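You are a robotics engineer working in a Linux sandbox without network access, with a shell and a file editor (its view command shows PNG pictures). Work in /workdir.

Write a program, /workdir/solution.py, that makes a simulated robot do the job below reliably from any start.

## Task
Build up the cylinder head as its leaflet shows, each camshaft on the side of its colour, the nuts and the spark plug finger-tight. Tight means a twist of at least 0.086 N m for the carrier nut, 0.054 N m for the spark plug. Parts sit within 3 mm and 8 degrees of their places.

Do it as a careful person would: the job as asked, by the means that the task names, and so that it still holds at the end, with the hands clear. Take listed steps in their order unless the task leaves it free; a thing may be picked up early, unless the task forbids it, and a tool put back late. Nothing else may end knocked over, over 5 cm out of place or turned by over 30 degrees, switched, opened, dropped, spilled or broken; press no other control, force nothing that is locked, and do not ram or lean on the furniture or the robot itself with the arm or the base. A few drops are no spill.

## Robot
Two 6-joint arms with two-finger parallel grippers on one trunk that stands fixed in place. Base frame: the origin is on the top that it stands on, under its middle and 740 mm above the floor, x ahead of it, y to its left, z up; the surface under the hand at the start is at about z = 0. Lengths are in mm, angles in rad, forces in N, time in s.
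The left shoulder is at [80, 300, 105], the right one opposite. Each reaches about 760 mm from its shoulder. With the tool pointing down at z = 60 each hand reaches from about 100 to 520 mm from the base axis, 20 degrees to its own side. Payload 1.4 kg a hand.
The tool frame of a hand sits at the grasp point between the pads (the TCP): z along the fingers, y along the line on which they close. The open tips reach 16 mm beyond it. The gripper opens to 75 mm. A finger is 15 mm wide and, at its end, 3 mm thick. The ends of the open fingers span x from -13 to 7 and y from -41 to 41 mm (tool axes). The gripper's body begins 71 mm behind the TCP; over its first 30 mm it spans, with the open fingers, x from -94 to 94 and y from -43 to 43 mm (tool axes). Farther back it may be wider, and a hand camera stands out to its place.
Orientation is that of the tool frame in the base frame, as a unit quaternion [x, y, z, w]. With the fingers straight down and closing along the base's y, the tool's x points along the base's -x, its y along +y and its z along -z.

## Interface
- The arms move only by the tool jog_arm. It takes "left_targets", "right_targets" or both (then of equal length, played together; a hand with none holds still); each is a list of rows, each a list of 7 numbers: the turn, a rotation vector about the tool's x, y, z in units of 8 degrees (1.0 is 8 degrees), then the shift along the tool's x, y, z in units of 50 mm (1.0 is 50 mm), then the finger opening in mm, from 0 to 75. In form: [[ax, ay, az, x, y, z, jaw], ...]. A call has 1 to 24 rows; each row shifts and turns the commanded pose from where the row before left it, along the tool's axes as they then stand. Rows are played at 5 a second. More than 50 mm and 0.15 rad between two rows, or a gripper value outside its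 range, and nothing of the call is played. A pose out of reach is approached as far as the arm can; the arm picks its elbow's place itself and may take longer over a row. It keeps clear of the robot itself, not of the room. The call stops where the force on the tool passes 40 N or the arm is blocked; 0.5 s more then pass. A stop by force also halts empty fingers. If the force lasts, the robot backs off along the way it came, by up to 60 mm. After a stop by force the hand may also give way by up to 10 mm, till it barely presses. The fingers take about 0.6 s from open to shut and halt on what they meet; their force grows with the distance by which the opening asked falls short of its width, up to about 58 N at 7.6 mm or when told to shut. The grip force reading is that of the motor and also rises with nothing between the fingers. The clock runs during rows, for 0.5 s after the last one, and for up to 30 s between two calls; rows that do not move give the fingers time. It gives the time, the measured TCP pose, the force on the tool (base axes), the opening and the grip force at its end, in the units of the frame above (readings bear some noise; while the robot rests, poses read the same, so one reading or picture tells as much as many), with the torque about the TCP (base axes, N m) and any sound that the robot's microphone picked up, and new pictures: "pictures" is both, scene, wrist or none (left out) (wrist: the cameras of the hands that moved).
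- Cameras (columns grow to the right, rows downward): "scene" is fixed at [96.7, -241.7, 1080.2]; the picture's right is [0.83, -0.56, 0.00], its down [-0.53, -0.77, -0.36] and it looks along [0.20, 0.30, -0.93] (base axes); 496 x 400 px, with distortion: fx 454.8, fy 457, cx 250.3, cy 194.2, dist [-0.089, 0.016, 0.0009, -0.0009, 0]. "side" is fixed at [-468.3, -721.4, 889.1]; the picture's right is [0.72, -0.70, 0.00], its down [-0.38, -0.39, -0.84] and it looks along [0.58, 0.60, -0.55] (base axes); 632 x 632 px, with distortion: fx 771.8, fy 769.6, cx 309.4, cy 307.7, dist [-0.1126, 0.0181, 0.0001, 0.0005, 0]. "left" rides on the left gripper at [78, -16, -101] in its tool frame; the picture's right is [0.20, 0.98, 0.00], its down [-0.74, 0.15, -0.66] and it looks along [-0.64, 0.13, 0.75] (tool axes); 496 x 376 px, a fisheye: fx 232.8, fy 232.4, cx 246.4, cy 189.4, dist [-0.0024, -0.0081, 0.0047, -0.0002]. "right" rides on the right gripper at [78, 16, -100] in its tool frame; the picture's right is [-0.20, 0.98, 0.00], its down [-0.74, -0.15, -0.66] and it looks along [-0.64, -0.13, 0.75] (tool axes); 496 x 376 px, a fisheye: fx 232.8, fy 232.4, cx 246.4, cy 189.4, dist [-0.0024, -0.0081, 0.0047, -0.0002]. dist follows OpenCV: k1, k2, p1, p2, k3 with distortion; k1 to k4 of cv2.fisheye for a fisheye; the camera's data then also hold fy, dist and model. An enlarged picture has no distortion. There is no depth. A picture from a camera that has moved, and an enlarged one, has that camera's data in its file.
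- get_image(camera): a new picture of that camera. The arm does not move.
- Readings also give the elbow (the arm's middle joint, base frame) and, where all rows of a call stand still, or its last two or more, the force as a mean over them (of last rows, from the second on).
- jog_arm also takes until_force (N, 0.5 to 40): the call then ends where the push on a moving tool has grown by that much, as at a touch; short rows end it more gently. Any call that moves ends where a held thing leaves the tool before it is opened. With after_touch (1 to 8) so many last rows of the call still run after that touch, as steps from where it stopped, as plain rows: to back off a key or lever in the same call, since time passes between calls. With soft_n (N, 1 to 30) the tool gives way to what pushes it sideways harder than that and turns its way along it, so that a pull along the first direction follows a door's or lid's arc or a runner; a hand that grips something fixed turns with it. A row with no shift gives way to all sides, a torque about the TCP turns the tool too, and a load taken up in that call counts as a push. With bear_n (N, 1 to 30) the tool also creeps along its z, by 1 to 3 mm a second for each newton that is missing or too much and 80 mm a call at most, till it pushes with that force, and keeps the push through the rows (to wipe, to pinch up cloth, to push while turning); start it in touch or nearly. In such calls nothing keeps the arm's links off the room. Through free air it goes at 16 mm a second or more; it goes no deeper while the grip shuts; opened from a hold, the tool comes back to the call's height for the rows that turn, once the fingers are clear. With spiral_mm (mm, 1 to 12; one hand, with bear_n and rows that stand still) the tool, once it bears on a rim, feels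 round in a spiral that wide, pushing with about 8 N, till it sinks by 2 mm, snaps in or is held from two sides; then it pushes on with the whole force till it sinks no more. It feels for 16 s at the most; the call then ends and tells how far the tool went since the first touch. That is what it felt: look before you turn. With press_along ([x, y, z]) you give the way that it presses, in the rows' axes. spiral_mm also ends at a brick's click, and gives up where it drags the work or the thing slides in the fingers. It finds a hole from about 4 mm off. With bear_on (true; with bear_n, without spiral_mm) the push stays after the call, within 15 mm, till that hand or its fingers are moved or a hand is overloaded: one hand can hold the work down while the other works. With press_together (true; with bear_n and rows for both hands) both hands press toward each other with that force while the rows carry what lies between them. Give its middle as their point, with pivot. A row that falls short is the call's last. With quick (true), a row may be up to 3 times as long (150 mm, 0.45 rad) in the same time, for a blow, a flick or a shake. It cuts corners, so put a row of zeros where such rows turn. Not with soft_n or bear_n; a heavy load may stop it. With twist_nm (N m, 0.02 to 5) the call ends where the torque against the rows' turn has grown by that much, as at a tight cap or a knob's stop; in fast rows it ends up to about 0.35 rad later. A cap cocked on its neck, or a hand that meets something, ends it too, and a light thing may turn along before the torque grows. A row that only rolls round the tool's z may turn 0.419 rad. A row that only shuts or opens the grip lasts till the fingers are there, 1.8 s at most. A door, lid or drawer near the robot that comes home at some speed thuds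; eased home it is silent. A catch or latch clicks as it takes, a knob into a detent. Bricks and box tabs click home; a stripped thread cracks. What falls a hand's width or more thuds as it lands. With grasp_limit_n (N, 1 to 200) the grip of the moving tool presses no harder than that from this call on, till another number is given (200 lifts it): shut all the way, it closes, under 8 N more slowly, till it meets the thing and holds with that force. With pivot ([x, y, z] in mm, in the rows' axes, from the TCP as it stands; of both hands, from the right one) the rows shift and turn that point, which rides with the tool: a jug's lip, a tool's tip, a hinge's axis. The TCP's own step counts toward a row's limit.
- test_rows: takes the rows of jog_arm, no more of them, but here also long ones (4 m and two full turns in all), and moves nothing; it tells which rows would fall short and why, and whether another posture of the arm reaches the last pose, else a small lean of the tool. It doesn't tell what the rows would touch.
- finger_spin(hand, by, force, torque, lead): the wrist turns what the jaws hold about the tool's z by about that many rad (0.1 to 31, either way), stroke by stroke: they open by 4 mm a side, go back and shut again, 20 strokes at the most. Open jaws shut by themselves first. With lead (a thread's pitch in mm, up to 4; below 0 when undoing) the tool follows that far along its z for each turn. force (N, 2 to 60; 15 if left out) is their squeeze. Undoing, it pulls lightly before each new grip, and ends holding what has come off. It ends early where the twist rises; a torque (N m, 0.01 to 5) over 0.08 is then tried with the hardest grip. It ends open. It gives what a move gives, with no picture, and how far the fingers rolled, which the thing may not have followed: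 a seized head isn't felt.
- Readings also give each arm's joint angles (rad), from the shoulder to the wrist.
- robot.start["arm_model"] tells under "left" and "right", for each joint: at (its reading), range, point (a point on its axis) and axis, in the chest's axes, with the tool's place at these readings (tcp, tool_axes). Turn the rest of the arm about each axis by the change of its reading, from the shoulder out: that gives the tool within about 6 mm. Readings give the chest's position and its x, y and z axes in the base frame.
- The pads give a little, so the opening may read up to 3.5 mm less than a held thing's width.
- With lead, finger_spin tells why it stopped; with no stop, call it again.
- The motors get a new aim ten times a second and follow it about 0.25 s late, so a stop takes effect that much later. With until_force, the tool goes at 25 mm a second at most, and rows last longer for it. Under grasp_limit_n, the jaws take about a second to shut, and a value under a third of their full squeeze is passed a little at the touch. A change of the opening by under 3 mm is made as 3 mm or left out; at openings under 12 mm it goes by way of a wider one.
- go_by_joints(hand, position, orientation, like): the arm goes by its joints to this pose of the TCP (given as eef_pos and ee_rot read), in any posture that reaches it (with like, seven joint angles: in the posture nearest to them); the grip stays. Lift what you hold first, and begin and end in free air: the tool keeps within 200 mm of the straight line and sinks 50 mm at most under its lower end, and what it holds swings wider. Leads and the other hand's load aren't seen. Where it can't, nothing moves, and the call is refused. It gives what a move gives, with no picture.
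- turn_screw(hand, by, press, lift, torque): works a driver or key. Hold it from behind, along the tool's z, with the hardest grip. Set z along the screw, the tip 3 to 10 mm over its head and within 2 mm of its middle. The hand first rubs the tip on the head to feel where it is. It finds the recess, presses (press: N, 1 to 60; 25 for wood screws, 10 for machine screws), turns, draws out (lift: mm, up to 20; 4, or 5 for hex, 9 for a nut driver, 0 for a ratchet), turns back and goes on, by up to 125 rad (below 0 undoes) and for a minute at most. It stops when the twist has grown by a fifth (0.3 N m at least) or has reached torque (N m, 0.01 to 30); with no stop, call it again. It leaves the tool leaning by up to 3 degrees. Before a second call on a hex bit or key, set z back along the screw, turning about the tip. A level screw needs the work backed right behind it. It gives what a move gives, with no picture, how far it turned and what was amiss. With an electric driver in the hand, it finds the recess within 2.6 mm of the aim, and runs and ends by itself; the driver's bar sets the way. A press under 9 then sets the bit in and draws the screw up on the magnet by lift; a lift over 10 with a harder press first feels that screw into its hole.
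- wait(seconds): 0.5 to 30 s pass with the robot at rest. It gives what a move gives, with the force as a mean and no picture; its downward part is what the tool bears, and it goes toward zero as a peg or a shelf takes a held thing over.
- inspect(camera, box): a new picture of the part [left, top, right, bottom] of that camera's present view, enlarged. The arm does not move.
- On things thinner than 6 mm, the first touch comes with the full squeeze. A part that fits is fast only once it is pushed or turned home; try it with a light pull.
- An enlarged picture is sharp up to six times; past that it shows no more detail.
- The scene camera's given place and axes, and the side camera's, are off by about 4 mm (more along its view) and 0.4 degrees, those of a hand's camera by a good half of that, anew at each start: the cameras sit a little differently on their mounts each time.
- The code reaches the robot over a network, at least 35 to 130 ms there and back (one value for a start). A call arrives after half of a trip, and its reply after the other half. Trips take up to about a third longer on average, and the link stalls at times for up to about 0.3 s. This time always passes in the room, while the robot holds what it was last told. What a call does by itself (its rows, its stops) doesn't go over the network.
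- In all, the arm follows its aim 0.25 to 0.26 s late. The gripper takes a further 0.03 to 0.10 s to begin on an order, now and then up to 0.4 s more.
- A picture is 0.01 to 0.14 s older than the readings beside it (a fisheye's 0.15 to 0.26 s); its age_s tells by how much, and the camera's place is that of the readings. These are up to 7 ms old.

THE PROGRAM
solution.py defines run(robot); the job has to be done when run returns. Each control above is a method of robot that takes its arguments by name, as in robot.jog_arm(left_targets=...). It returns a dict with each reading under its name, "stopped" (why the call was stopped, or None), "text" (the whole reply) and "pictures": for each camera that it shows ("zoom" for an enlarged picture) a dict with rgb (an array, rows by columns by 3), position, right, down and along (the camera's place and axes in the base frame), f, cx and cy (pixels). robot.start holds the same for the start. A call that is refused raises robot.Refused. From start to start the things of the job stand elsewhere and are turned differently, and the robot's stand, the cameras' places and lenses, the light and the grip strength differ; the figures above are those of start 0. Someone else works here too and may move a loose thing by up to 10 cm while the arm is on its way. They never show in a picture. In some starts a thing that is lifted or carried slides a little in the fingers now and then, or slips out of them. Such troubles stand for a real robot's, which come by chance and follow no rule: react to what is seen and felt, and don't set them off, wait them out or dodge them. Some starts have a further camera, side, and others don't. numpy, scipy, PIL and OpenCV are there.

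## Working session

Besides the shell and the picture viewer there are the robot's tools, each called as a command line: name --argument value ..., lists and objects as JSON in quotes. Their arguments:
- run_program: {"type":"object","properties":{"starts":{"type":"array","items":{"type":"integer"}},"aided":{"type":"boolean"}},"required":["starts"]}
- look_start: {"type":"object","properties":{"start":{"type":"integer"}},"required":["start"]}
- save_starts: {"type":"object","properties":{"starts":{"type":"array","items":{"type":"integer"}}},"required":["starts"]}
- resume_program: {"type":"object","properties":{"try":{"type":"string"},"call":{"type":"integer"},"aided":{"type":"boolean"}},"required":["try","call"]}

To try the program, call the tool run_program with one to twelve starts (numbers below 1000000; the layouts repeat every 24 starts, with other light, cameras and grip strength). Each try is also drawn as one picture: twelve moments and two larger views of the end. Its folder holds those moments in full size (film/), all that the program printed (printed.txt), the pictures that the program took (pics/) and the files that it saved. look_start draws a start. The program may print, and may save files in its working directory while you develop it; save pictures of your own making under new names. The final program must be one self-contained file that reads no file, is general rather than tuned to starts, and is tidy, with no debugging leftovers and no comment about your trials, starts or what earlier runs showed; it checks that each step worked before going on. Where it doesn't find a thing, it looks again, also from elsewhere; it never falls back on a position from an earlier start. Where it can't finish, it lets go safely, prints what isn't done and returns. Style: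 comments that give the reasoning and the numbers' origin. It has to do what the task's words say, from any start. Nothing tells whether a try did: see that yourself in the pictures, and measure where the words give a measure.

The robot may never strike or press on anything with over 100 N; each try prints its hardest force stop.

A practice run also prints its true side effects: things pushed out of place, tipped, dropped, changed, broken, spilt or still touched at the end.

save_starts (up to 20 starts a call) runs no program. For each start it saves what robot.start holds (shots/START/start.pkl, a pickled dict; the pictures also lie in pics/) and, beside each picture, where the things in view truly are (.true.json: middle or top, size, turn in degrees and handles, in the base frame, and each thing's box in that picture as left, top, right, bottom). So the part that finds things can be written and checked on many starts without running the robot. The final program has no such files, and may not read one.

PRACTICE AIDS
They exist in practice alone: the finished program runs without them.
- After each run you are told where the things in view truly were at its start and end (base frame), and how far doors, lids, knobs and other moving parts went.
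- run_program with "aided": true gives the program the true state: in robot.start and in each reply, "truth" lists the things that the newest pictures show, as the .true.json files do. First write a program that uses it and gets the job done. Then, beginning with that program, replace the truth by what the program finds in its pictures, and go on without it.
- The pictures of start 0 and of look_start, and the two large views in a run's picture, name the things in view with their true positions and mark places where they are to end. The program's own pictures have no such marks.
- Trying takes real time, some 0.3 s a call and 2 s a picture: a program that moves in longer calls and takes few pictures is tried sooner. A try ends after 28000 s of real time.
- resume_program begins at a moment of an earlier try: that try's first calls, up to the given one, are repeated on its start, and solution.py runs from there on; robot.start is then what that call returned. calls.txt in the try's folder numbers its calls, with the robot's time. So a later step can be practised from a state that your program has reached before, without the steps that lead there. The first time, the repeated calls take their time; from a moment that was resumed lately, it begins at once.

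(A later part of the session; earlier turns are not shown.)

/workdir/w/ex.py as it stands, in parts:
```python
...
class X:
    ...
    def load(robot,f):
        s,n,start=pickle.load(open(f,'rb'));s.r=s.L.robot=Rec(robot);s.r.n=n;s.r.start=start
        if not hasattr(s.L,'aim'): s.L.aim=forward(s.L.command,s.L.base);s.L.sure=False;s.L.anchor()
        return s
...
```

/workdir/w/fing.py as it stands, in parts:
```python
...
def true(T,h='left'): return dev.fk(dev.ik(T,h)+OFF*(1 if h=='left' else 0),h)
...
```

```bash
cd /workdir && cat src/50_calibrate.py src/55_kinds.py
```

```text
# ---------------------------------------------------------------------------
# Calibration. The hand and its camera lie some degrees off the readings, as
# if each joint's zero were off; views of the head tell by how much.
# ---------------------------------------------------------------------------
OFFSET_SPREAD = np.array([8, 10, 10, 20, 40, 60]) * 1e-3
HEAD_MIDDLE = (0, 0, 75)


def find_mount(arm):
    """Place the camera in the tool frame by how it sees its own open fingers."""
    view = arm.look(apply(arm.pose, (0, 0, 2)), 58)
    view.screens = []
    found = search(view, hand_shape(round(arm.gap)), [view.tool], 6,
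                   lambda T: doubt(T, [3, 3, 3, 1e-4, 1e-4, 1e-4]), (0, 0, 10), level=False)
    support, T, _ = found[0]
    if support > 0.6:
        arm.mount = inv(T) @ view.tool @ arm.mount
    return support > 0.6


def solve_offsets(arm, sightings, head, head_spread):
    """Fit an arm's offsets to (link angles, head in the tool frame) pairs; gives the head's pose too."""
    # A single view is good to about 0.4 mm and 0.1 degree, the joints' play included.
    noise = np.array([0.4, 0.4, 0.4, 0.002, 0.002, 0.002])

    def placed(x):
        return head @ shift(x[6], x[7]) @ rot_z(x[8])

    def misses(x):
        return np.concatenate([to_step(inv(forward(links + x[:6], arm.base)) @ placed(x) @ inv(seen)) / noise
                               for links, seen in sightings] + [x / spread])

    spread = np.r_[OFFSET_SPREAD, head_spread]
    x = least_squares(misses, np.r_[arm.offsets, 0, 0, 0], x_scale=spread, loss="soft_l1", f_scale=2.0).x
    arm.offsets = x[:6]
    return placed(x)


# ---------------------------------------------------------------------------
# The kinds of parts, and how each can be held.
# ---------------------------------------------------------------------------
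SPINS = [rot_z(k * 15 * DEG) for k in range(24)]
PITCHES = (0.1, 0.25, 0.4, 0.55)


class Grasp:
    """The tool's pose in a part's frame, the width it closes on, and how much less it is liked."""

    def __init__(self, T, width, cost=0.0):
        self.pose, self.width, self.cost = T, width, cost


def pinch(floor, pitch):
    """A pinch across y, the fingers pitched toward x, their lowest corner at the height floor."""
    return tool_down((0, 0, floor + BLADE_FRONT * abs(math.sin(pitch))), 0, pitch) @ shift(z=-TIP_Z)


def upright_grasps(floor, width):
    return [Grasp(pinch(floor, pitch), width, abs(pitch - 0.2)) for pitch in PITCHES]


def camshaft_grasps():
    """Pinches of a lobe, from any side of it and with the camera toward either end."""
    grasps = []
    for roll in np.arange(-15, 15) * 12 * DEG:
        # The jaws meet the base circle, or on one side the nose.
        nose = -LOBE_RISE * math.sin(roll)
        low, high = min(-LOBE_BASE, nose - LOBE_NOSE), max(LOBE_BASE, nose + LOBE_NOSE)
        floor = -7.0 if high - low < 2 * LOBE_BASE + 0.1 else min(-7.0, LOBE_RISE * math.cos(roll) - 3.5)
        for y, side, pitch in itertools.product((VALVE_Y, -VALVE_Y), SIGNS, (0.0, 0.2, 0.4)):
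            T = rot_y(roll) @ shift((low + high) / 2, y) @ rot_z(side * np.pi / 2) @ pinch(floor, pitch)
            grasps.append(Grasp(T, high - low, pitch + (y < 0) * 1.5 + (high - low - 2 * LOBE_BASE) / 5))
    return grasps


class Kind:
    def __init__(self, name, shape, middle, grasps, turns, seatings, entry):
        self.name, self.shape, self.middle, self.grasps = name, shape, np.array(middle, float), grasps
        self.radius = norm(shape.corners - middle).max()
        self.turns = turns                        # the turns that leave it as it was
        self.seatings = seatings                  # (cost, turn): the ways it may sit in its seat
        self.entry = entry                        # how far above its seat it first meets the head


ANY_SPIN = [(0.0, T) for T in SPINS]
TAPPET = Kind("tappet", tappet_shape(1.5), (0, 0, 11), upright_grasps(14.0, 26.0), SPINS, ANY_SPIN, 17.5)
PLUG = Kind("spark plug", plug_shape(1.5), (0, 0, 36), upright_grasps(48.0, 10.6), SPINS, ANY_SPIN, 14.0)
DOWEL = Kind("dowel", dowel_shape(1.0), (0, 0, 12), upright_grasps(15.5, 10.0), SPINS, ANY_SPIN, 14.0)
CAMSHAFT = Kind("camshaft", camshaft_shape(2.0), (0, 8, 0), camshaft_grasps(), [np.eye(4)],
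                [(2.0 * (k != 0) + abs(k) / 5, rot_y(k * 12 * DEG)) for k in range(-11, 12)], 13.0)
CARRIER = Kind("carrier", carrier_shape(2.0), (0, 0, 9), upright_grasps(4.0, 18.0), SPINS[::12], ANY_SPIN[::12], 31.0)
NUT = Kind("nut", nut_shape(1.0), (0, 0, 5.5), upright_grasps(2.8, 12.8), SPINS[::4], ANY_SPIN, 13.0)


def rate(arm, T, rise, solids, space):
    """How awkward it is to come straight down to a tool pose from rise above it; inf if it cannot be done."""
    if T[2, 2] > -0.5:
        return np.inf
    ends = [arm.joints_for(shift(z=z) @ T) for z in (0, rise)]
    if ends[0] is None or ends[1] is None or lowest(solids, T) < 1.5:
        return np.inf
    room = np.inf
    for z in np.linspace(0, rise, 2 + int(rise / 20)):
        room = min(room, space.clearance(solids, shift(z=z) @ T))
        if room < 1.0:
            return np.inf
    spare = min(min((q - JOINT_LOW).min(), (JOINT_HIGH - q).min()) for q in ends)
    return 5.0 / room + 0.12 / spare + 0.15 * abs(ends[0][5]) + 3.0 * (1 + T[2, 2])


def stations(arm, grasps, poses, rise, slack, space):
    """For each grasp that serves there, the best of some (cost, pose) of a part: {grasp: (cost, pose)}."""
    best = {}
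    space = space.near(poses[0][1][:3, 3])
    for grasp in grasps:
        solids = hand_solids(arm, grasp.width + 2 * slack)
        cost, P = min(((extra + rate(arm, P @ grasp.pose, rise, solids, space), P) for extra, P in poses),
                      key=lambda option: option[0])
        if cost < np.inf:
            best[grasp] = cost, P
    return best
```

```bash
cd /workdir && cat w/ex.py && cat solution.py && cat w/dbg.py
```

```text
"""experiment helpers"""
from dbg import *
from sol import *
HEAD=head_shape()
KINDS={k.name:k for k in(TAPPET,PLUG,DOWEL,CAMSHAFT,CARRIER,NUT)}
def bench(head):
    B=lambda pts:Solid(apply(head,pts))
    return [B([(x,y,z) for y in(-235,215) for x,z in((198,0),(353,270),(360,0))]),B([(x,y,z) for y in(-900,-370) for x,z in((198,0),(353,270),(360,0))]),
      B([(x,y,z) for x in(-160,130) for y in(-900,-312) for z in(0,55)]),B([(x,y,z) for x in(-60,60) for y in(-640,-480) for z in(0,170)])]
def part(k,T):
    t=Thing(k.shape,T);t.kn=k.name;return t
class X:
    def __init__(s,robot,start):
        s.r=Rec(robot);s.L=Arm(s.r,'left');s.head=pickle.load(open('/workdir/w/heads.pkl','rb'))[start];s.head=shift(*s.head[:2,3]);s.h0=s.head;s.things=[];s.sight=[]
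    def save(s):
        r=s.r;s.r=s.L.robot=None;pickle.dump((s,r.n,r.start),open(f'state_{r.n}.pkl','wb'));s.r=s.L.robot=r;print('SAVED',r.n)
    @staticmethod
    def load(robot,f):
        s,n,start=pickle.load(open(f,'rb'));s.r=s.L.robot=Rec(robot);s.r.n=n;s.r.start=start
        if not hasattr(s.L,'aim'): s.L.aim=forward(s.L.command,s.L.base);s.L.sure=False;s.L.anchor()
        return s
    def space(s,without=()): return Space([Thing(HEAD,s.head)]+[t for t in s.things if t not in without],bench(s.head))
    def go(s,A,T,without=()):
        q=lifted(A,T,0);assert q is not None,('unreach',T[:3,3]);A.follow(route(A,q,s.space(without)))
    def screens(s,A,v):
        if A.held: v.screens.append((A.held[0],v.tool@A.held[1]))
        v.screens+=[(t.shape,t.pose) for t in s.things if norm(t.pose[:2,3]-s.head[:2,3])<90]
    def see_head(s,A,first=False,point=HEAD_MIDDLE,rad=105,label='head'):
        v=A.look(apply(s.head,point),rad);s.screens(A,v)
        if first:
            gs=[v.tool@rot_z(a*DEG)@inv(v.tool)@s.head for a in(-6,-3,0,3,6)]
            su,T,I=search(v,HEAD,gs,22,lambda T:doubt(T,[8,8,8,.05,.05,.05]),HEAD_MIDDLE,False,6)[0]
        else: su,T,I=search(v,HEAD,[s.head],5,lambda T:doubt(T,[3,3,3,.01,.01,.01]),HEAD_MIDDLE,False,2)[0]
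        show(v,[(HEAD,T)],f'{label} {su:.2f}');return v,su,T
    def calibrate(s,A):
        az=A.azimuth(s.head[:3,3]);c=s.head[:3,3]
        for i,(yaw,lean,back,z) in enumerate(((0,.15,60,165),(1.0,.15,50,165),(-1.0,.15,50,165),(0,.6,130,130))):
            p=c-back*np.array([np.cos(az),np.sin(az),0])+[0,0,z];T=tool_down(p,az+yaw,lean)
            q=lifted(A,T,0);A.follow(route(A,q,s.space()))
            if i==0: print('mount',find_mount(A),A.mount[:3,3])
            v,su,T=s.see_head(A,i<2)
            if su>.6: s.sight.append((v.links,inv(v.tool)@T));e=to_step(inv(s.head)@T);s.head=solve_offsets(A,s.sight,s.h0,[6,6,.01])
        print('cal',round(su,2),e[:3],e[3:]/DEG,A.offsets*1e3,s.head[:2,3])
    def plan(s,A,th,seat,only=None):
        k=KINDS[th.kn];gs=k.grasps if only is None else [k.grasps[i] for i in only]
        a=stations(A,gs,[(0,th.pose@T) for T in k.turns],40,6,s.space())
        b=stations(A,list(a),[(c,s.head@seat@T) for c,T in k.seatings],k.entry+8,3,s.space([th]))
        g=min(b,key=lambda g:a[g][0]+b[g][0]+g.cost);th.pose=a[g][1];print('PLAN',k.name,k.grasps.index(g),round(a[g][0],1),round(b[g][0],1));return g,inv(s.head)@b[g][1]
    def pick(s,A,th,g,up=40,turns=(0,)):
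        k=KINDS[th.kn];A.jaw=g.width+12;T=th.pose@g.pose;s.go(A,shift(z=up)@T)
        v=A.look(apply(th.pose,k.middle),k.radius+16);round_=len(k.turns)==24
        su,P,I=search(v,th.shape,[th.pose@rot_z(a) for a in turns],10,lambda T:doubt(T,[5,5,.7,.003,.003,1e-3 if round_ else .2]),k.middle)[0];show(v,[(th.shape,P)],f'pick {su:.2f}')
        e=to_step(inv(th.pose)@P);print('part',round(su,2),e[:3],e[3:]/DEG,end=' ');th.pose=P;T=th.pose@g.pose;tip=(0,0,TIP_Z)
        h=min(up,k.shape.corners[:,2].max()-(g.pose@[0,0,TIP_Z,1])[2]+7)
        A.move(shift(z=h)@T);A.settle(shift(z=h)@T,tip,1.2,4);A.move(shift(z=1)@T,6);A.settle(T,tip,1.2,.9,1.5*DEG,2.5*DEG);e=A.error(T,tip)
        A.grip(0);print('grasp',e[:3],A.gap,A.reply[A.name+'_grip_force']);A.held=(th.shape,inv(A.pose)@th.pose);s.things.remove(th)
        A.move(shift(z=up)@A.pose,8);s.inhand(A,k)
    def inhand(s,A,k):
        sh,H=A.held;v=A.look(apply(A.pose@H,k.middle),k.radius+4);F=v.tool@shift(z=10);round_=len(k.turns)==24
        if k is not CAMSHAFT:H=shift(y=-apply(H,k.middle)[1])@H
        su,P,I=search(v,sh,[v.tool@H],3,lambda T:doubt(T,[2,.2 if k is not CAMSHAFT else 1,2,.005,.06,.02 if k in(CAMSHAFT,CARRIER) else .005],F)+np.diag([0,0,0,0,.01*(k is CAMSHAFT),.01*(k is NUT)]),k.middle,False)[0];show(v,[(sh,P)],f'inhand {su:.2f}')
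        N=inv(v.tool)@P;e=to_step(inv(shift(z=10))@N@inv(H)@shift(z=10));print('inhand',round(su,2),e[:3],e[3:]/DEG,'sd',np.sqrt(np.diag(np.linalg.inv(I+np.eye(6)*1e-2)))[:3]);A.held=(sh,N)
    def aim(s,A,k,seat,above,off=(0,0),rad=60,tol=.3):
        sh,H=A.held;p=H[:3,3];head=s.head
        goal=lambda h,z,t=0:h@shift(off[0],off[1],z)@seat@rot_z(t)@inv(H)
        s.go(A,goal(head,above+22));v,su,head=s.see_head(A);print('head',round(su,2),to_step(inv(s.head)@head)[:3],end=' ');A.move(goal(head,above+2),6)
        for j in range(3):
            n=s.r.n;ok=A.settle(goal(head,above),p,tol,1.0,1.*DEG,2*DEG if k not in(CAMSHAFT,CARRIER) else .35*DEG);v=A.look(apply(head@seat,(0,0,above-8)),max(rad,k.radius+10));s.screens(A,v)
            head,_=fit([v],HEAD,head,doubt(head,[1,1,1,.003,.003,.003],v.tool),[1.2,.8,.5,.3]);e=A.error(goal(head,above),p);su=v.support(HEAD,head)[0];v.screens=v.screens[:1];show(v,[(HEAD,head),(sh,v.tool@H)],f'aim {su:.2f}')
            print('aim',ok,s.r.n-n,e[:3],e[3:]/DEG)
            if norm(e[:2])<tol*1.5: break
        return lambda z,t=0:goal(head,z,t)
    def state(s,A,G,l=''):
        e=A.error(G,A.held[1][:3,3] if A.held else (0,0,15));print(l,-e[:3].round(1),(e[3:]/DEG).round(1),'F',A.reply[A.name+'_ft_force'],'lag',((A.command-A.q)*1e3).round() if A.command is not None else None,[l for l in A.reply['text'].split('\n') if 'sound' in l or 'hear' in l] or '')
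    def put(s,A,th,seat,**kw):
        k=KINDS[th.kn];g,S=s.plan(A,th,seat);s.pick(A,th,g);goal=s.aim(A,k,S,k.entry+2,**kw)
        for z in list(np.arange(k.entry-1.5,.5,-3.5))+[0,-1]:
            A.move(goal(z),6,False);s.state(A,goal(0),f' z{z}')
        A.grip(g.width+6);A.held=None;A.move(shift(z=k.entry+5)@A.pose,8);th.pose=s.head@S
        v=A.look(apply(th.pose,k.middle),k.radius+20);show(v,[(th.shape,th.pose)],'after');s.things.append(th);s.save()
    def spin(s,A,goal,z0,z1,t0,t1,step=8*DEG):
        n=int(abs(t1-t0)/step)+1;path=[A.joints_for(goal(z0+(z1-z0)*k/n,t0+(t1-t0)*k/n),.02) for k in range(1,n+1)];A.follow(path,False)
    def tstate(s,A,G,l):
        e=A.error(G,s.H[:3,3]);r=A.reply;print(l,-e[:3].round(1),(e[3:]/DEG).round(1),'F',r['left_ft_force'],'M',r['left_moment'][2],'gap',A.gap,'lag',((A.command-A.q)*1e3).round(),[l for l in r['text'].split('\n') if 'sound' in l or 'hear' in l] or '');return -e[2]
import sys; sys.path.insert(0,'/workdir/w')
from ex import *
def run(robot):
    x=X.load(robot,'/workdir/runs/016_start9/state_170.pkl');A=x.L;T=x.all
    th=T[14];seat=shift(0,0,59);g,S=x.plan(A,th,seat);x.pick(A,th,g);x.H=H=A.held[1];p=H[:3,3]
    for z0 in(10,40,62):
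        v=A.look(apply(A.pose@H,(0,0,z0)),20);show(v,[(th.shape,v.tool@H)],'plug')
    S=seat@rot_z(A.azimuth(apply(x.head,seat[:3,3]))+60*DEG);goal=x.aim(A,PLUG,S,16,rad=45)
    for z in (12,9,6,3): A.move(goal(z),6,False);z=x.tstate(A,goal(0),f'z{z}')
    x.C=goal(0)@H;x.z=z;x.save()
    for k in range(12):
        x.spin(A,goal,z-(3 if k==0 else 0),z-(3.4 if k==0 else .4),0,-120*DEG);x.tstate(A,goal(0,-120*DEG),f'turned {k}');z-=.4
        A.relax();A.grip(20);A.follow([A.joints_for(goal(z,-120*DEG*(1-j/16)),.02) for j in range(1,17)]);A.settle(goal(z),p,1.3,2,2*DEG,3*DEG)
        if k%3==0:
            v=A.look(apply(x.head@seat,(0,0,30)),32);show(v,[],f'back {k}')
        A.grip(0)
    x.z=z;x.save()
"""development wrapper: records calls, draws overlays"""
import sys,pickle,time,os
sys.path.insert(0,'/workdir/w')
import numpy as np,cv2,sol,viz
np.set_printoptions(precision=2,suppress=True,linewidth=170)
N=[0]
def show(view,items,label='',s=1.3):
    N[0]+=1;os.makedirs('dbg',exist_ok=True);cv2.imwrite(f'dbg/{N[0]:03d}_{label.split()[0] if label else ""}.jpg',viz.draw(view,items,s,f'{N[0]} {label}'),[1,90])
class Rec:
    def __init__(s,robot): s.r=robot;s.start=robot.start;s.Refused=robot.Refused;s.n=0;s.f=open('rec.pkl','wb');pickle.dump(robot.start,s.f)
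    def __getattr__(s,name):
        def call(**k):
            s.n+=1
            try: r=getattr(s.r,name)(**k)
            except s.r.Refused as e: pickle.dump((name,k,str(e)),s.f);s.f.flush();raise
            pickle.dump((name,k,r),s.f);s.f.flush();return r
        return call
def calls(run):
    f=open(f'{run}/rec.pkl','rb');out=[pickle.load(f)]
    try:
        while 1: out.append(pickle.load(f))
    except EOFError: return out
```

```bash
cd /workdir && ls runs/022_start9 runs/022_start9/dbg && cat runs/022_start9/printed.txt | head -60 && cat w/mont.py w/viz.py w/dev.py && cd runs/022_start9/dbg && python3 /workdir/w/mont.py /tmp/m.jpg 4 0.7 *.jpg
```

```text
runs/022_start9:
calls.txt
dbg
film
film.png
pics
printed.txt
rec.pkl
solution.py
state_211.pkl
state_295.pkl

runs/022_start9/dbg:
001_pick.jpg
002_inhand.jpg
003_plug.jpg
004_plug.jpg
005_plug.jpg
006_head.jpg
007_aim.jpg
008_aim.jpg
009_aim.jpg
010_back.jpg
011_back.jpg
012_back.jpg
013_back.jpg
PLAN spark plug 3 1.7 0.9
part 0.57 [1.96 1.58 0.33] [-0.04  0.    0.  ] grasp [ 0.66 -0.4   0.71] 9.4 57.4
inhand 0.59 [ 0.76 -0.16 -0.92] [-0.   -2.45 -0.02] sd [0.4  0.08 0.48]
head 0.91 [2.18 0.9  0.7 ] aim False 9 [-1.38 -1.39  0.89] [-1.05 -0.07  0.94]
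aim True 6 [-0.55 -0.96  0.16] [-0.86 -0.24  1.14]
aim True 3 [0.45 0.18 0.64] [-0.57 -0.43  1.15]
z12 [-1.  -0.7 11.7] [-0.  -0.1  0.2] F [0.8, -2.8, -0.1] M -0.02 gap 9.4 lag [  7. -19.   5. -12. -15.  -8.] 
z9 [-2.4 -2.1  6.8] [ 0.1 -0.3  0.3] F [0.5, -1.5, -0.1] M -0.02 gap 9.4 lag [ 10. -19.  -1.  -8. -19.  -5.] 
z6 [-2.5 -2.   7. ] [ 0.2 -0.3  0.3] F [0.4, -2.3, 0.8] M 0.06 gap 9.4 lag [ 10. -18.  10. -20. -19.  10.] 
z3 [-2.5 -2.   6.9] [ 0.2 -0.2  0.6] F [1.4, -3.7, 3.2] M 0.01 gap 9.4 lag [ 10. -15.  17. -26. -19.   4.] 
SAVED 211
turned 0 [-2.1 -0.5  5.9] [ 0.2 -0.3 -0.7] F [-2.0, 0.0, -1.5] M 0.06 gap 9.4 lag [  5.  12. -12.   2.   7.  23.] 
turned 1 [-2.4 -2.5  5.3] [ 0.3 -0.2  0. ] F [-2.5, -0.5, -1.0] M 0.09 gap 9.4 lag [ 10.  11. -26.  17.   7.  15.] 
turned 2 [-2.6 -2.3  6.5] [-0.  -0.5  0. ] F [-3.8, 0.2, 0.4] M 0.07 gap 9.4 lag [11.  9. -6.  0.  9. 15.] 
turned 3 [-2.4 -2.2  6.6] [ 0.2 -0.5 -0.3] F [-2.5, -0.5, -0.7] M 0.09 gap 9.4 lag [  9.  13. -16.  10.   7.  20.] 
turned 4 [-2.6 -3.   3.8] [ 0.  -0.3  0.3] F [-3.3, -1.6, 0.7] M 0.01 gap 9.4 lag [ 13.  10. -21.  16.  10.  11.] 
turned 5 [-2.6 -2.4  4.5] [-0.2 -0.6  0.5] F [-2.4, -0.6, -0.2] M 0.02 gap 9.4 lag [13.  6. -9.  4. 11.  6.] 
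turned 6 [-2.7 -1.8  2.1] [-0.5 -0.6  0.1] F [-3.1, -2.2, 0.1] M 0.11 gap 9.4 lag [ 14.   7. -16.  11.  19.  15.] 
turned 7 [-2.5 -1.2  1.9] [-0.6 -0.5  0.1] F [-2.6, -1.2, 0.2] M 0.04 gap 9.4 lag [ 14.   9. -14.   9.  20.  12.] 
turned 8 [-2.9 -2.6  2.4] [ 0.  -0.5  0.4] F [-1.4, -1.5, 0.1] M 0.02 gap 9.4 lag [ 13.  10. -16.  10.   9.   7.] 
turned 9 [-2.8 -4.1  2.7] [ 0.4 -0.4  0.4] F [-2.0, -2.5, 0.0] M 0.03 gap 9.4 lag [ 12.  14. -20.  17.   3.   9.] 
turned 10 [-2.5 -2.7  0.3] [-0.1 -0.5  0.5] F [-4.0, -1.2, 0.6] M 0.03 gap 9.4 lag [ 14.   6. -21.  17.  12.   7.] 
turned 11 [-2.7 -2.9  0.7] [-0.1 -0.6  0.1] F [-1.6, -1.6, 0.3] M 0.04 gap 9.4 lag [ 15.   7. -20.  17.  13.  14.] 
SAVED 295
import cv2, numpy as np, sys
def mont(ims, cols, scale=1.0, labels=None):
    ims=[cv2.resize(i,None,fx=scale,fy=scale,interpolation=cv2.INTER_CUBIC if scale>1 else cv2.INTER_AREA) if scale!=1 else i.copy() for i in ims]
    h=max(i.shape[0] for i in ims); w=max(i.shape[1] for i in ims)
    rows=(len(ims)+cols-1)//cols
    out=np.zeros((rows*h,cols*w,3),np.uint8)
    for k,i in enumerate(ims):
        if i.ndim==2: i=cv2.cvtColor(i,cv2.COLOR_GRAY2BGR)
        if labels: cv2.putText(i,str(labels[k]),(3,16),0,0.5,(0,255,255),1)
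        out[k//cols*h:k//cols*h+i.shape[0],k%cols*w:k%cols*w+i.shape[1]]=i
    return out
if __name__=='__main__':
    out=sys.argv[1]; cols=int(sys.argv[2]); sc=float(sys.argv[3]); fs=sys.argv[4:]
    cv2.imwrite(out,mont([cv2.imread(f) for f in fs],cols,sc,[f.split('/')[-1][:-4] for f in fs]))
import cv2, numpy as np
def draw(view,items,s=1.5,label=None):
    im=cv2.resize(view.rgb[:,:,::-1].copy(),None,fx=s,fy=s,interpolation=cv2.INTER_CUBIC)
    for k,(shape,T) in enumerate(items):
        _,px,n=view.outline(shape,T)
        if len(px)==0: continue
        m,st=view.nearest_edges(px,n,1.5)
        for p,q in zip(px,st):
            cv2.circle(im,tuple(np.round(((p+.5)*s-.5)*8).astype(int)),8,(0,255,0) if q>.25 else (255,0,255),-1,cv2.LINE_AA,3)
    if label is not None: cv2.putText(im,str(label),(3,16),0,0.5,(0,255,255),1)
    return im
"""development helpers (not part of the final program)"""
import numpy as np, pickle, json, cv2, glob
from scipy.spatial.transform import Rotation as Ro
np.set_printoptions(precision=2,suppress=True,linewidth=170)
def rx(a): c,s=np.cos(a),np.sin(a); return np.array([[1,0,0],[0,c,-s],[0,s,c]])
def ry(a): c,s=np.cos(a),np.sin(a); return np.array([[c,0,s],[0,1,0],[-s,0,c]])
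def rz(a): c,s=np.cos(a),np.sin(a); return np.array([[c,-s,0],[s,c,0],[0,0,1]])
def pose(R=np.eye(3),p=(0,0,0)):
    T=np.eye(4);T[:3,:3]=R;T[:3,3]=p;return T
def inv(T): return pose(T[:3,:3].T,-T[:3,:3].T@T[:3,3])
BASE={'left':np.array([60,300,105.]),'right':np.array([60,-300,105.])}
LO=np.array([-2.58,-1.536,0.035,-1.536,-1.536,-2.059]);HI=np.array([2.58,2.059,3.054,1.536,1.536,2.059])
def fk(u,h):
    th=u[1]+u[2];ph=th+u[3]
    w=np.array([20.,0,0])+ry(u[1])@[0,0,264]+ry(th)@[-60,0,245]+ry(ph)@[0,0,74]
    R=rz(u[0])@ry(ph)@rx(u[4])@rz(u[5])
    return pose(R,BASE[h]+rz(u[0])@w+R@[44,0,166.3])
def ik(T,h):
    R=T[:3,:3];w=T[:3,3]-R@[44,0,166.3]-BASE[h]
    psi=np.arctan2(w[1],w[0]);M=rz(-psi)@R
    ph=np.arctan2(M[0,2],M[2,2])%(2*np.pi);be=-np.arcsin(M[1,2]);ro=np.arctan2(M[1,0],M[1,1])
    x=np.hypot(w[0],w[1])-20-74*np.sin(ph);z=w[2]-74*np.cos(ph)
    L=np.hypot(60,245);d2=x*x+z*z;c=(d2-264**2-L*L)/(2*264*L)
    if abs(c)>1: return None
    e=np.arccos(c);q2=np.arctan2(x,z)-np.arctan2(L*np.sin(e),264+L*np.cos(e));q4=e+np.arctan2(60,245)
    return np.array([psi,q2,q4,ph-q2-q4,be,ro])
def ok(u,m=0): return u is not None and (u>LO+m).all() and (u<HI-m).all()
def read(r,h): return pose(Ro.from_quat(r[h+'_ee_rot']).as_matrix(),r[h+'_eef_pos'])
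def joints(r,h):
    q=np.array(r[h+'_joint angles']);s=-1 if h=='left' else 1
    return np.array([s*q[0],q[1],q[3],q[4],s*(q[5]-np.pi/2),s*q[6]])
def down(p,yaw=0,pitch=0,side=0): return pose(rz(yaw)@ry(np.pi-pitch)@rx(side),p)
def row(A,B,jaw):
    D=inv(A)@B
    return [*map(float,Ro.from_matrix(D[:3,:3]).as_rotvec()/np.radians(8)),*map(float,D[:3,3]/50),float(jaw)]
class Arm:
    def __init__(s,robot,h):
        s.r=robot;s.h=h;s.last=robot.start;s.cmd=read(robot.start,h);s.jaw=75;s.log=[]
    def play(s,Ts,**k):
        for i in range(0,len(Ts),24):
            rows=[];c=s.cmd
            for T in Ts[i:i+24]: rows.append(row(c,T,s.jaw));c=T
            s.last=s.r.jog_arm(**{s.h+'_targets':rows},**k);s.cmd=c
            s.log.append((Ts[i:i+24],{a:b for a,b in s.last.items() if a not in('pictures','text')}))
            if s.last['stopped']: print('STOP',s.last['stopped']);break
        return s.last
    def line(s,T,step=35,**k):
        D=inv(s.cmd)@T;rv=Ro.from_matrix(D[:3,:3]).as_rotvec()
        n=int(max(1,np.ceil(np.linalg.norm(D[:3,3])/step),np.ceil(np.linalg.norm(rv)/0.12)))
        Ts=[s.cmd@pose(Ro.from_rotvec(rv*i/n).as_matrix(),D[:3,3]*i/n) for i in range(1,n+1)]
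        bad=[i for i,t in enumerate(Ts) if not ok(ik(t,s.h))]
        if bad: print('unreachable rows',bad,n)
        return s.play(Ts,**k)
    def jmove(s,T,**k):
        a,b=ik(s.cmd,s.h),ik(T,s.h)
        if not ok(b): print('unreachable',T[:3,3],b)
        n=int(max(1,np.ceil(np.abs((b-a)/[.07,.07,.07,.1,.1,.1]).max()),np.ceil(np.linalg.norm(Ro.from_matrix(s.cmd[:3,:3].T@T[:3,:3]).as_rotvec())/.11)))
        return s.play([fk(a+(b-a)*i/n,s.h) for i in range(1,n+1)],**k)
def campose(p):
    R=np.array([p['right'],p['down'],p['along']]).T;U,_,V=np.linalg.svd(R);return pose(U@V,p['position'])
def rawproj(p,T,X):
    c=(np.atleast_2d(X)-T[:3,3])@T[:3,:3];x=c[:,:2]/c[:,2:];r=np.linalg.norm(x,axis=1,keepdims=True)+1e-9;k=p['dist']
    if p['model']=='fisheye':
        t=np.arctan2(np.linalg.norm(c[:,:2],axis=1,keepdims=True),c[:,2:]);x=c[:,:2]/np.linalg.norm(c[:,:2],axis=1,keepdims=True)*t*(1+k[0]*t**2+k[1]*t**4+k[2]*t**6+k[3]*t**8)
    else: x=x*(1+k[0]*r**2+k[1]*r**4)
    return x*[p['f'],p['fy']]+[p['cx'],p['cy']]
def look(robot,cam,P,rad,Tread=None):
    p=robot.start['pictures'][cam];T=campose(p)
    if Tread is not None: T=Tread@inv(read(robot.start,cam))@T
    P=np.array(P,float);d=P-T[:3,3];d/=np.linalg.norm(d);a=np.cross(d,[1,2,3.]);a/=np.linalg.norm(a);b=np.cross(d,a)
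    t=np.linspace(0,2*np.pi,16)[:,None];uv=rawproj(p,T,P+rad*(np.cos(t)*a+np.sin(t)*b));H,W=p['rgb'].shape[:2]
    box=[max(0,int(uv[:,0].min())),max(0,int(uv[:,1].min())),min(W,int(uv[:,0].max())+1),min(H,int(uv[:,1].max())+1)]
    try: return robot.inspect(camera=cam,box=box)['pictures']['zoom']
    except robot.Refused as e: print('refused',box,e)
def load(path):
    p=json.load(open(path[:-4]+'.json'));p['rgb']=cv2.imread(path)[:,:,::-1].copy();return p
```

View /tmp/m.jpg

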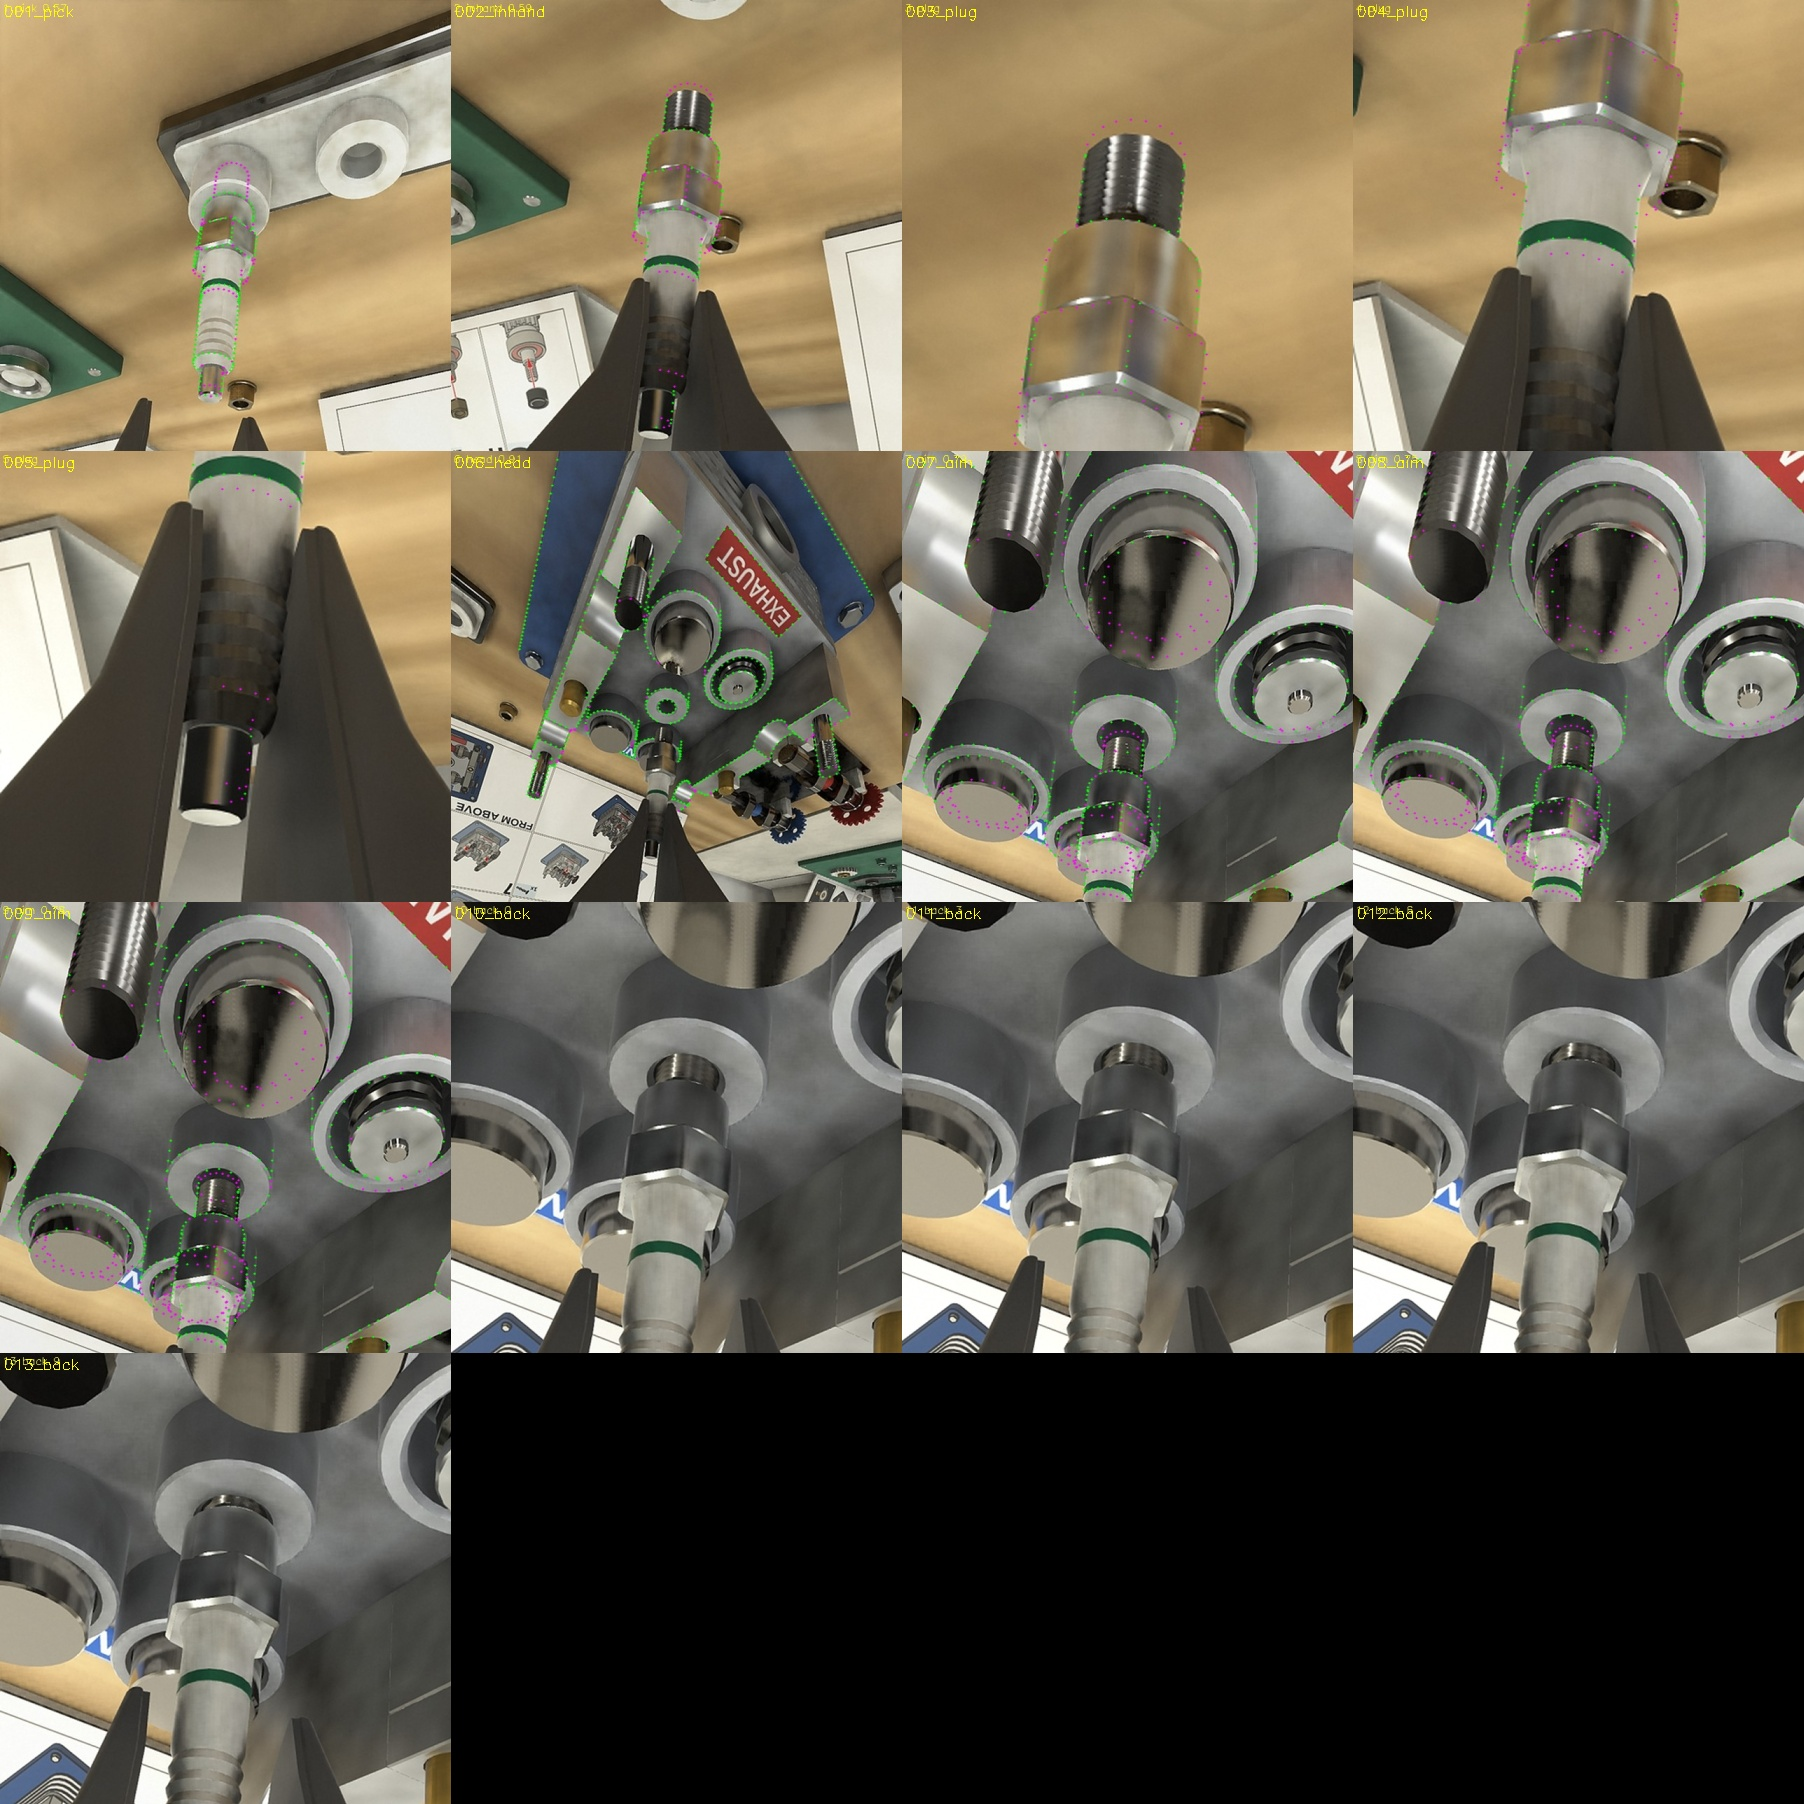

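View /workdir/start0/pics/000_scene.png

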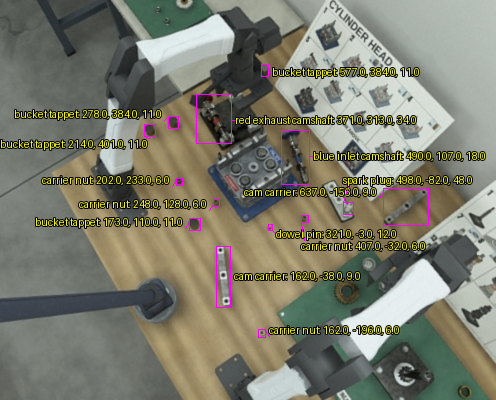

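```bash
cd /workdir && cat w/ba.py w/fits.py && python3 -c "
import json
d=json.load(open('shots/9/pics/000_scene.true.json'))
for t in d: print(t)
" | cut -c1-260; ls shots/9 shots/9/pics
```

```text
from sol import *
class S2(Shape):
    N={};solid=True
    def __init__(s,sp,key): super().__init__(sp);s.key=key;s.k=0
    def _fractions(self,length,least=1):
        self.k+=1;k=(self.key,self.k)
        if k not in S2.N: S2.N[k]=max(least,int(round(length/self.spacing)))
        n=S2.N[k];return (np.arange(n)[:,None]+.5)/n
def alle(s,eye):
    so=s.solids;s.solids=[];r=s.edges(eye);s.solids=so;return r
def ba(build,P,free,V,Ts,reaches,spread=(20,20,20,.1,.1,.1),psig=3.0,verbose=True):
    P=dict(P);Ts=list(Ts);n=len(free);P00=dict(P)
    for reach in reaches:
        sh=build(P);shd=[build({**P,k:P[k]+.01}) for k in free]
        rows=[]
        for i,(v,T) in enumerate(zip(V,Ts)):
            eye=apply(inv(T),v.camera[:3,3]);pts,tg=alle(sh,eye);w=apply(T,pts);px=v.project(w)
            keep=~sh.hides(eye,pts,-.25)&v.inside(px)&v.unhidden(w)
            if keep.sum()<5: continue
            al=unit(v.project(w+.1*tg@T[:3,:3].T)-px);nr=(al[:,::-1]*(1,-1))[keep]
            ip=max(1.5,round(2*reach*v.scale(apply(T,pts[keep].mean(0))))/2)
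            m,st=v.nearest_edges(px[keep],nr,ip)
            J=np.zeros((keep.sum(),n+6*len(V)))
            for j,s2 in enumerate(shd): J[:,j]=((v.project(apply(T,alle(s2,eye)[0][keep]))-px[keep])*nr).sum(1)/.01
            for j in range(6):
                d=np.zeros(6);d[j]=1e-4;J[:,n+6*i+j]=((v.project(apply(T@from_step(d),pts[keep]))-px[keep])*nr).sum(1)/1e-4
            rows.append((J,m,st,np.full(len(m),max(.5,ip/4))))
        J,m,st,wd=[np.concatenate(x) for x in zip(*rows)]
        pr=np.diag(np.r_[np.full(n,1/psig**2),np.tile(1/np.square(spread),len(V))]);x=np.zeros(J.shape[1])
        for sl in(4,2,1,1,1):
            w=st/(1+((m-J@x)/(sl*wd))**2)**2/(2*wd)**2;A=J.T@(J*w[:,None])+pr;x=np.linalg.solve(A,J.T@(w*m))
        for j,k in enumerate(free): P[k]+=x[j]
        Ts=[T@from_step(x[n+6*i:n+6*i+6]) for i,T in enumerate(Ts)]
    sd=np.sqrt(np.diag(np.linalg.inv(A)))
    if verbose: print('  '.join(f'{k}={P[k]:.2f}({sd[j]:.2f})' for j,k in enumerate(free)), 'med',np.median(np.abs(m)).round(2))
    return P,Ts
from ba import *
from fing import d,true,mont,pickle,dev
from viz import draw
import sys
def views(keys,h='left'): return [View(p,true(T,h)@inv(T)@camera_pose(p)) for k in keys for p,T,g in d[k] if p]
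I=np.eye(4)
def egg(r0,r1,dd):
    a=np.arccos((r0-r1)/dd);t=np.linspace(a,2*np.pi-a,14);u=np.linspace(-a,a,7)
    return np.r_[r0*np.c_[np.cos(t),np.sin(t)],r1*np.c_[np.cos(u),np.sin(u)]+[dd,0]]
def cam(P):
    s=S2(2.0,'cam');s.cylinder(I,P['rb'],-P['b'],P['b'])
    s.cylinder(I,P['rj'],P['j0'],P['j1']);s.cylinder(I,P['rj'],P['c1'],P['c2'],(1,1))
    s.cylinder(I,P['rc'],P['c0'],P['c1']-P['ch']);s.cylinder(I,P['rc'],P['c2']+P['ch'],P['c3'])
    s.cylinder(I,P['rs'],P['j1'],P['c0'],(1,1));s.cylinder(I,P['rs'],P['e0'],P['j0'],(1,0));s.cylinder(I,P['rs'],P['c3'],P['p0'],(0,1))
    for k in(-1,1): s.extrusion(egg(P['r0'],P['r1'],P['dd']),k*19-P['lw'],k*19+P['lw'],uprights=False);s.cylinder(I,P['r0'],k*19-P['lw'],k*19+P['lw'],(0,0))
    s.prism(I,P['rr'],P['p0'],P['p1'],24)
    for z in(P['p0'],P['p1']):
        for x,y in polygon(P['hp'],4,np.pi/4): s.arc(shift(x,y,z),P['hr'])
    for k in range(24):
        T=rot_z(k*np.pi/12)
        for w in(-1,1):
            s.line(*apply(T,[(P['rp'],w*P['tw'],P['p0']),(P['rp'],w*P['tw'],P['p1'])]))
            for z in(P['p0'],P['p1']): s.line(*apply(T,[(P['rp'],w*P['tw'],z),(P['rr'],w*P['rw'],z)]))
    return s
def carrier(P):
    s=S2(2.5,'car');L,W=P['L'],P['W'];s.extrusion([(-L,-W),(L,-W),(L,W),(-L,W)],0,P['H'],(0,1),False)
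    s.arc(shift(z=P['H']),P['r0'])
    for k in(-1,1):
        s.arc(shift(k*61,0,P['H']),P['r1'])
        for x in(P['x0'],P['x1']): s.line((k*x,-W,0),(k*x,-W,P['H']),(k*x,W,P['H']),(k*x,W,0))
        for w in(-1,1): s.arc(shift(k*38,w*W,0)@rot_x(np.pi/2),P['rs'],0,np.pi);s.line((k*L,w*W,0),(k*(38+P['rs']),w*W,0));s.line((0,w*W,0),(k*(38-P['rs']),w*W,0))
    return s
def tappet(P):
    s=S2(1.5,'tap');s.cylinder(I,P['r'],0,P['h']);s.arc(shift(z=22),P['r1']);return s
def dowel(P):
    s=S2(1.,'dow');s.cylinder(I,P['r'],P['h0'],P['h']);s.arc(shift(z=24),P['r1']);return s
def nut(P):
    s=S2(1.,'nut');s.cylinder(I,P['rf'],0,P['hf']);s.extrusion(polygon(P['rh'],6),P['hf'],P['h'],(1,1));s.arc(shift(z=11),P['r0']);s.arc(shift(z=P['h1']),P['r1']);return s
def plug(P):
    s=S2(1.5,'plug');s.cylinder(I,P['rb'],P['z0'],P['z1'],(1,0));s.extrusion(polygon(P['rh'],6),P['z1'],P['z2']);s.cylinder(I,P['rc'],P['z2'],P['z5'],(0,1));s.cylinder(I,P['rc']+.1,P['z3'],P['z4'])
    s.cylinder(I,P['rt'],P['z6'],73);s.cylinder(I,P['rs'],P['zs'],P['z0']);return s
def go(name,build,P,V,T0,turns=(0,),fixed=(),reaches=(1.5,1,1,.7,.5,.5,.3,.3),spread=(20,20,3,.01,.01,.1),reach=30):
    Ts=[]
    for v in V:
        best=None
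        for a in turns:
            T=T0@rot_z(a);val,xy=peaks(v.slide(build(P),T,reach,2),1,3)[0];c=T[:3,3];T=T.copy();T[:3,3]=v.on_plane(v.project(c)+xy,c[2])
            if best is None or val>best[0]: best=val,T
        Ts.append(best[1] if name!='cam' else T0)
    P,Ts=ba(build,P,[k for k in P if k not in fixed],V,Ts,reaches,spread,psig=1.)
    for v,T in zip(V,Ts): print(name,T[:3,3],to_step(inv(T0)@T)[3:]/DEG,np.round(v.support(build(P),T),2))
    return [draw(v,[(build(P),T)],1) for v,T in zip(V,Ts)]
ims=[]
ims+=go('cam',cam,dict(rb=8.3,b=6,rj=9.8,j0=-61,j1=-43,c0=41,c1=43.2,c2=61,c3=64,ch=.8,rc=12.5,rs=8,e0=-64,r0=14,r1=6,dd=13.5,lw=6,rp=25.5,rr=22,tw=.8,rw=2,p0=71,p1=76,hp=15,hr=4),views(['cam','camz']),shift(366.5,276.3,34)@rot_x(-np.pi/2)@rot_z(-np.pi/2),fixed=('j0','c2'),spread=(3,3,3,.01,.01,.01))[::2]
ims+=go('carrier',carrier,dict(L=69.5,W=7.7,H=18,r0=5.5,r1=4.7,x0=9,x1=52.3,rs=10.3),views(['carrier']),shift(267,226,0)@rot_z(86*DEG))
ims+=go('tappet',tappet,dict(r=13,h=21.3,r1=12.3),views(['tappet']),shift(313,243,0),fixed=('r',))
ims+=go('dowel',dowel,dict(r=5,h0=1.2,h=22.8,r1=3.8),views(['dowel']),shift(236,129,0),fixed=('r',),reach=60)
ims+=go('nut',nut,dict(rf=8.2,hf=1.5,rh=7.4,h=10.5,r0=5,h1=10,r1=4.2),views(['nut']),shift(157,78,0),np.arange(6)*10*DEG,reach=60,spread=(20,20,1,.01,.01,.1))
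ims+=go('plug',plug,dict(rb=7,z0=13,z1=26,z2=34,rh=9.2,rc=5.3,z3=43,z4=45,z5=64,z6=65,rt=3,rs=12.5,zs=0),views(['plug','plugz'],'right'),shift(426,-123,11),np.arange(6)*10*DEG,reach=100,spread=(20,20,1,.03,.03,.1),reaches=(3,2,2,1.5,1,1,.5,.5))
cv2.imwrite('m.png',mont(ims,4,.85))
time_s
things
shots/9:
pics
start.pkl

shots/9/pics:
000_left.json
000_left.png
000_left.true.json
000_right.json
000_right.png
000_right.true.json
000_scene.json
000_scene.png
000_scene.true.json
000_side.json
000_side.png
000_side.true.json
```

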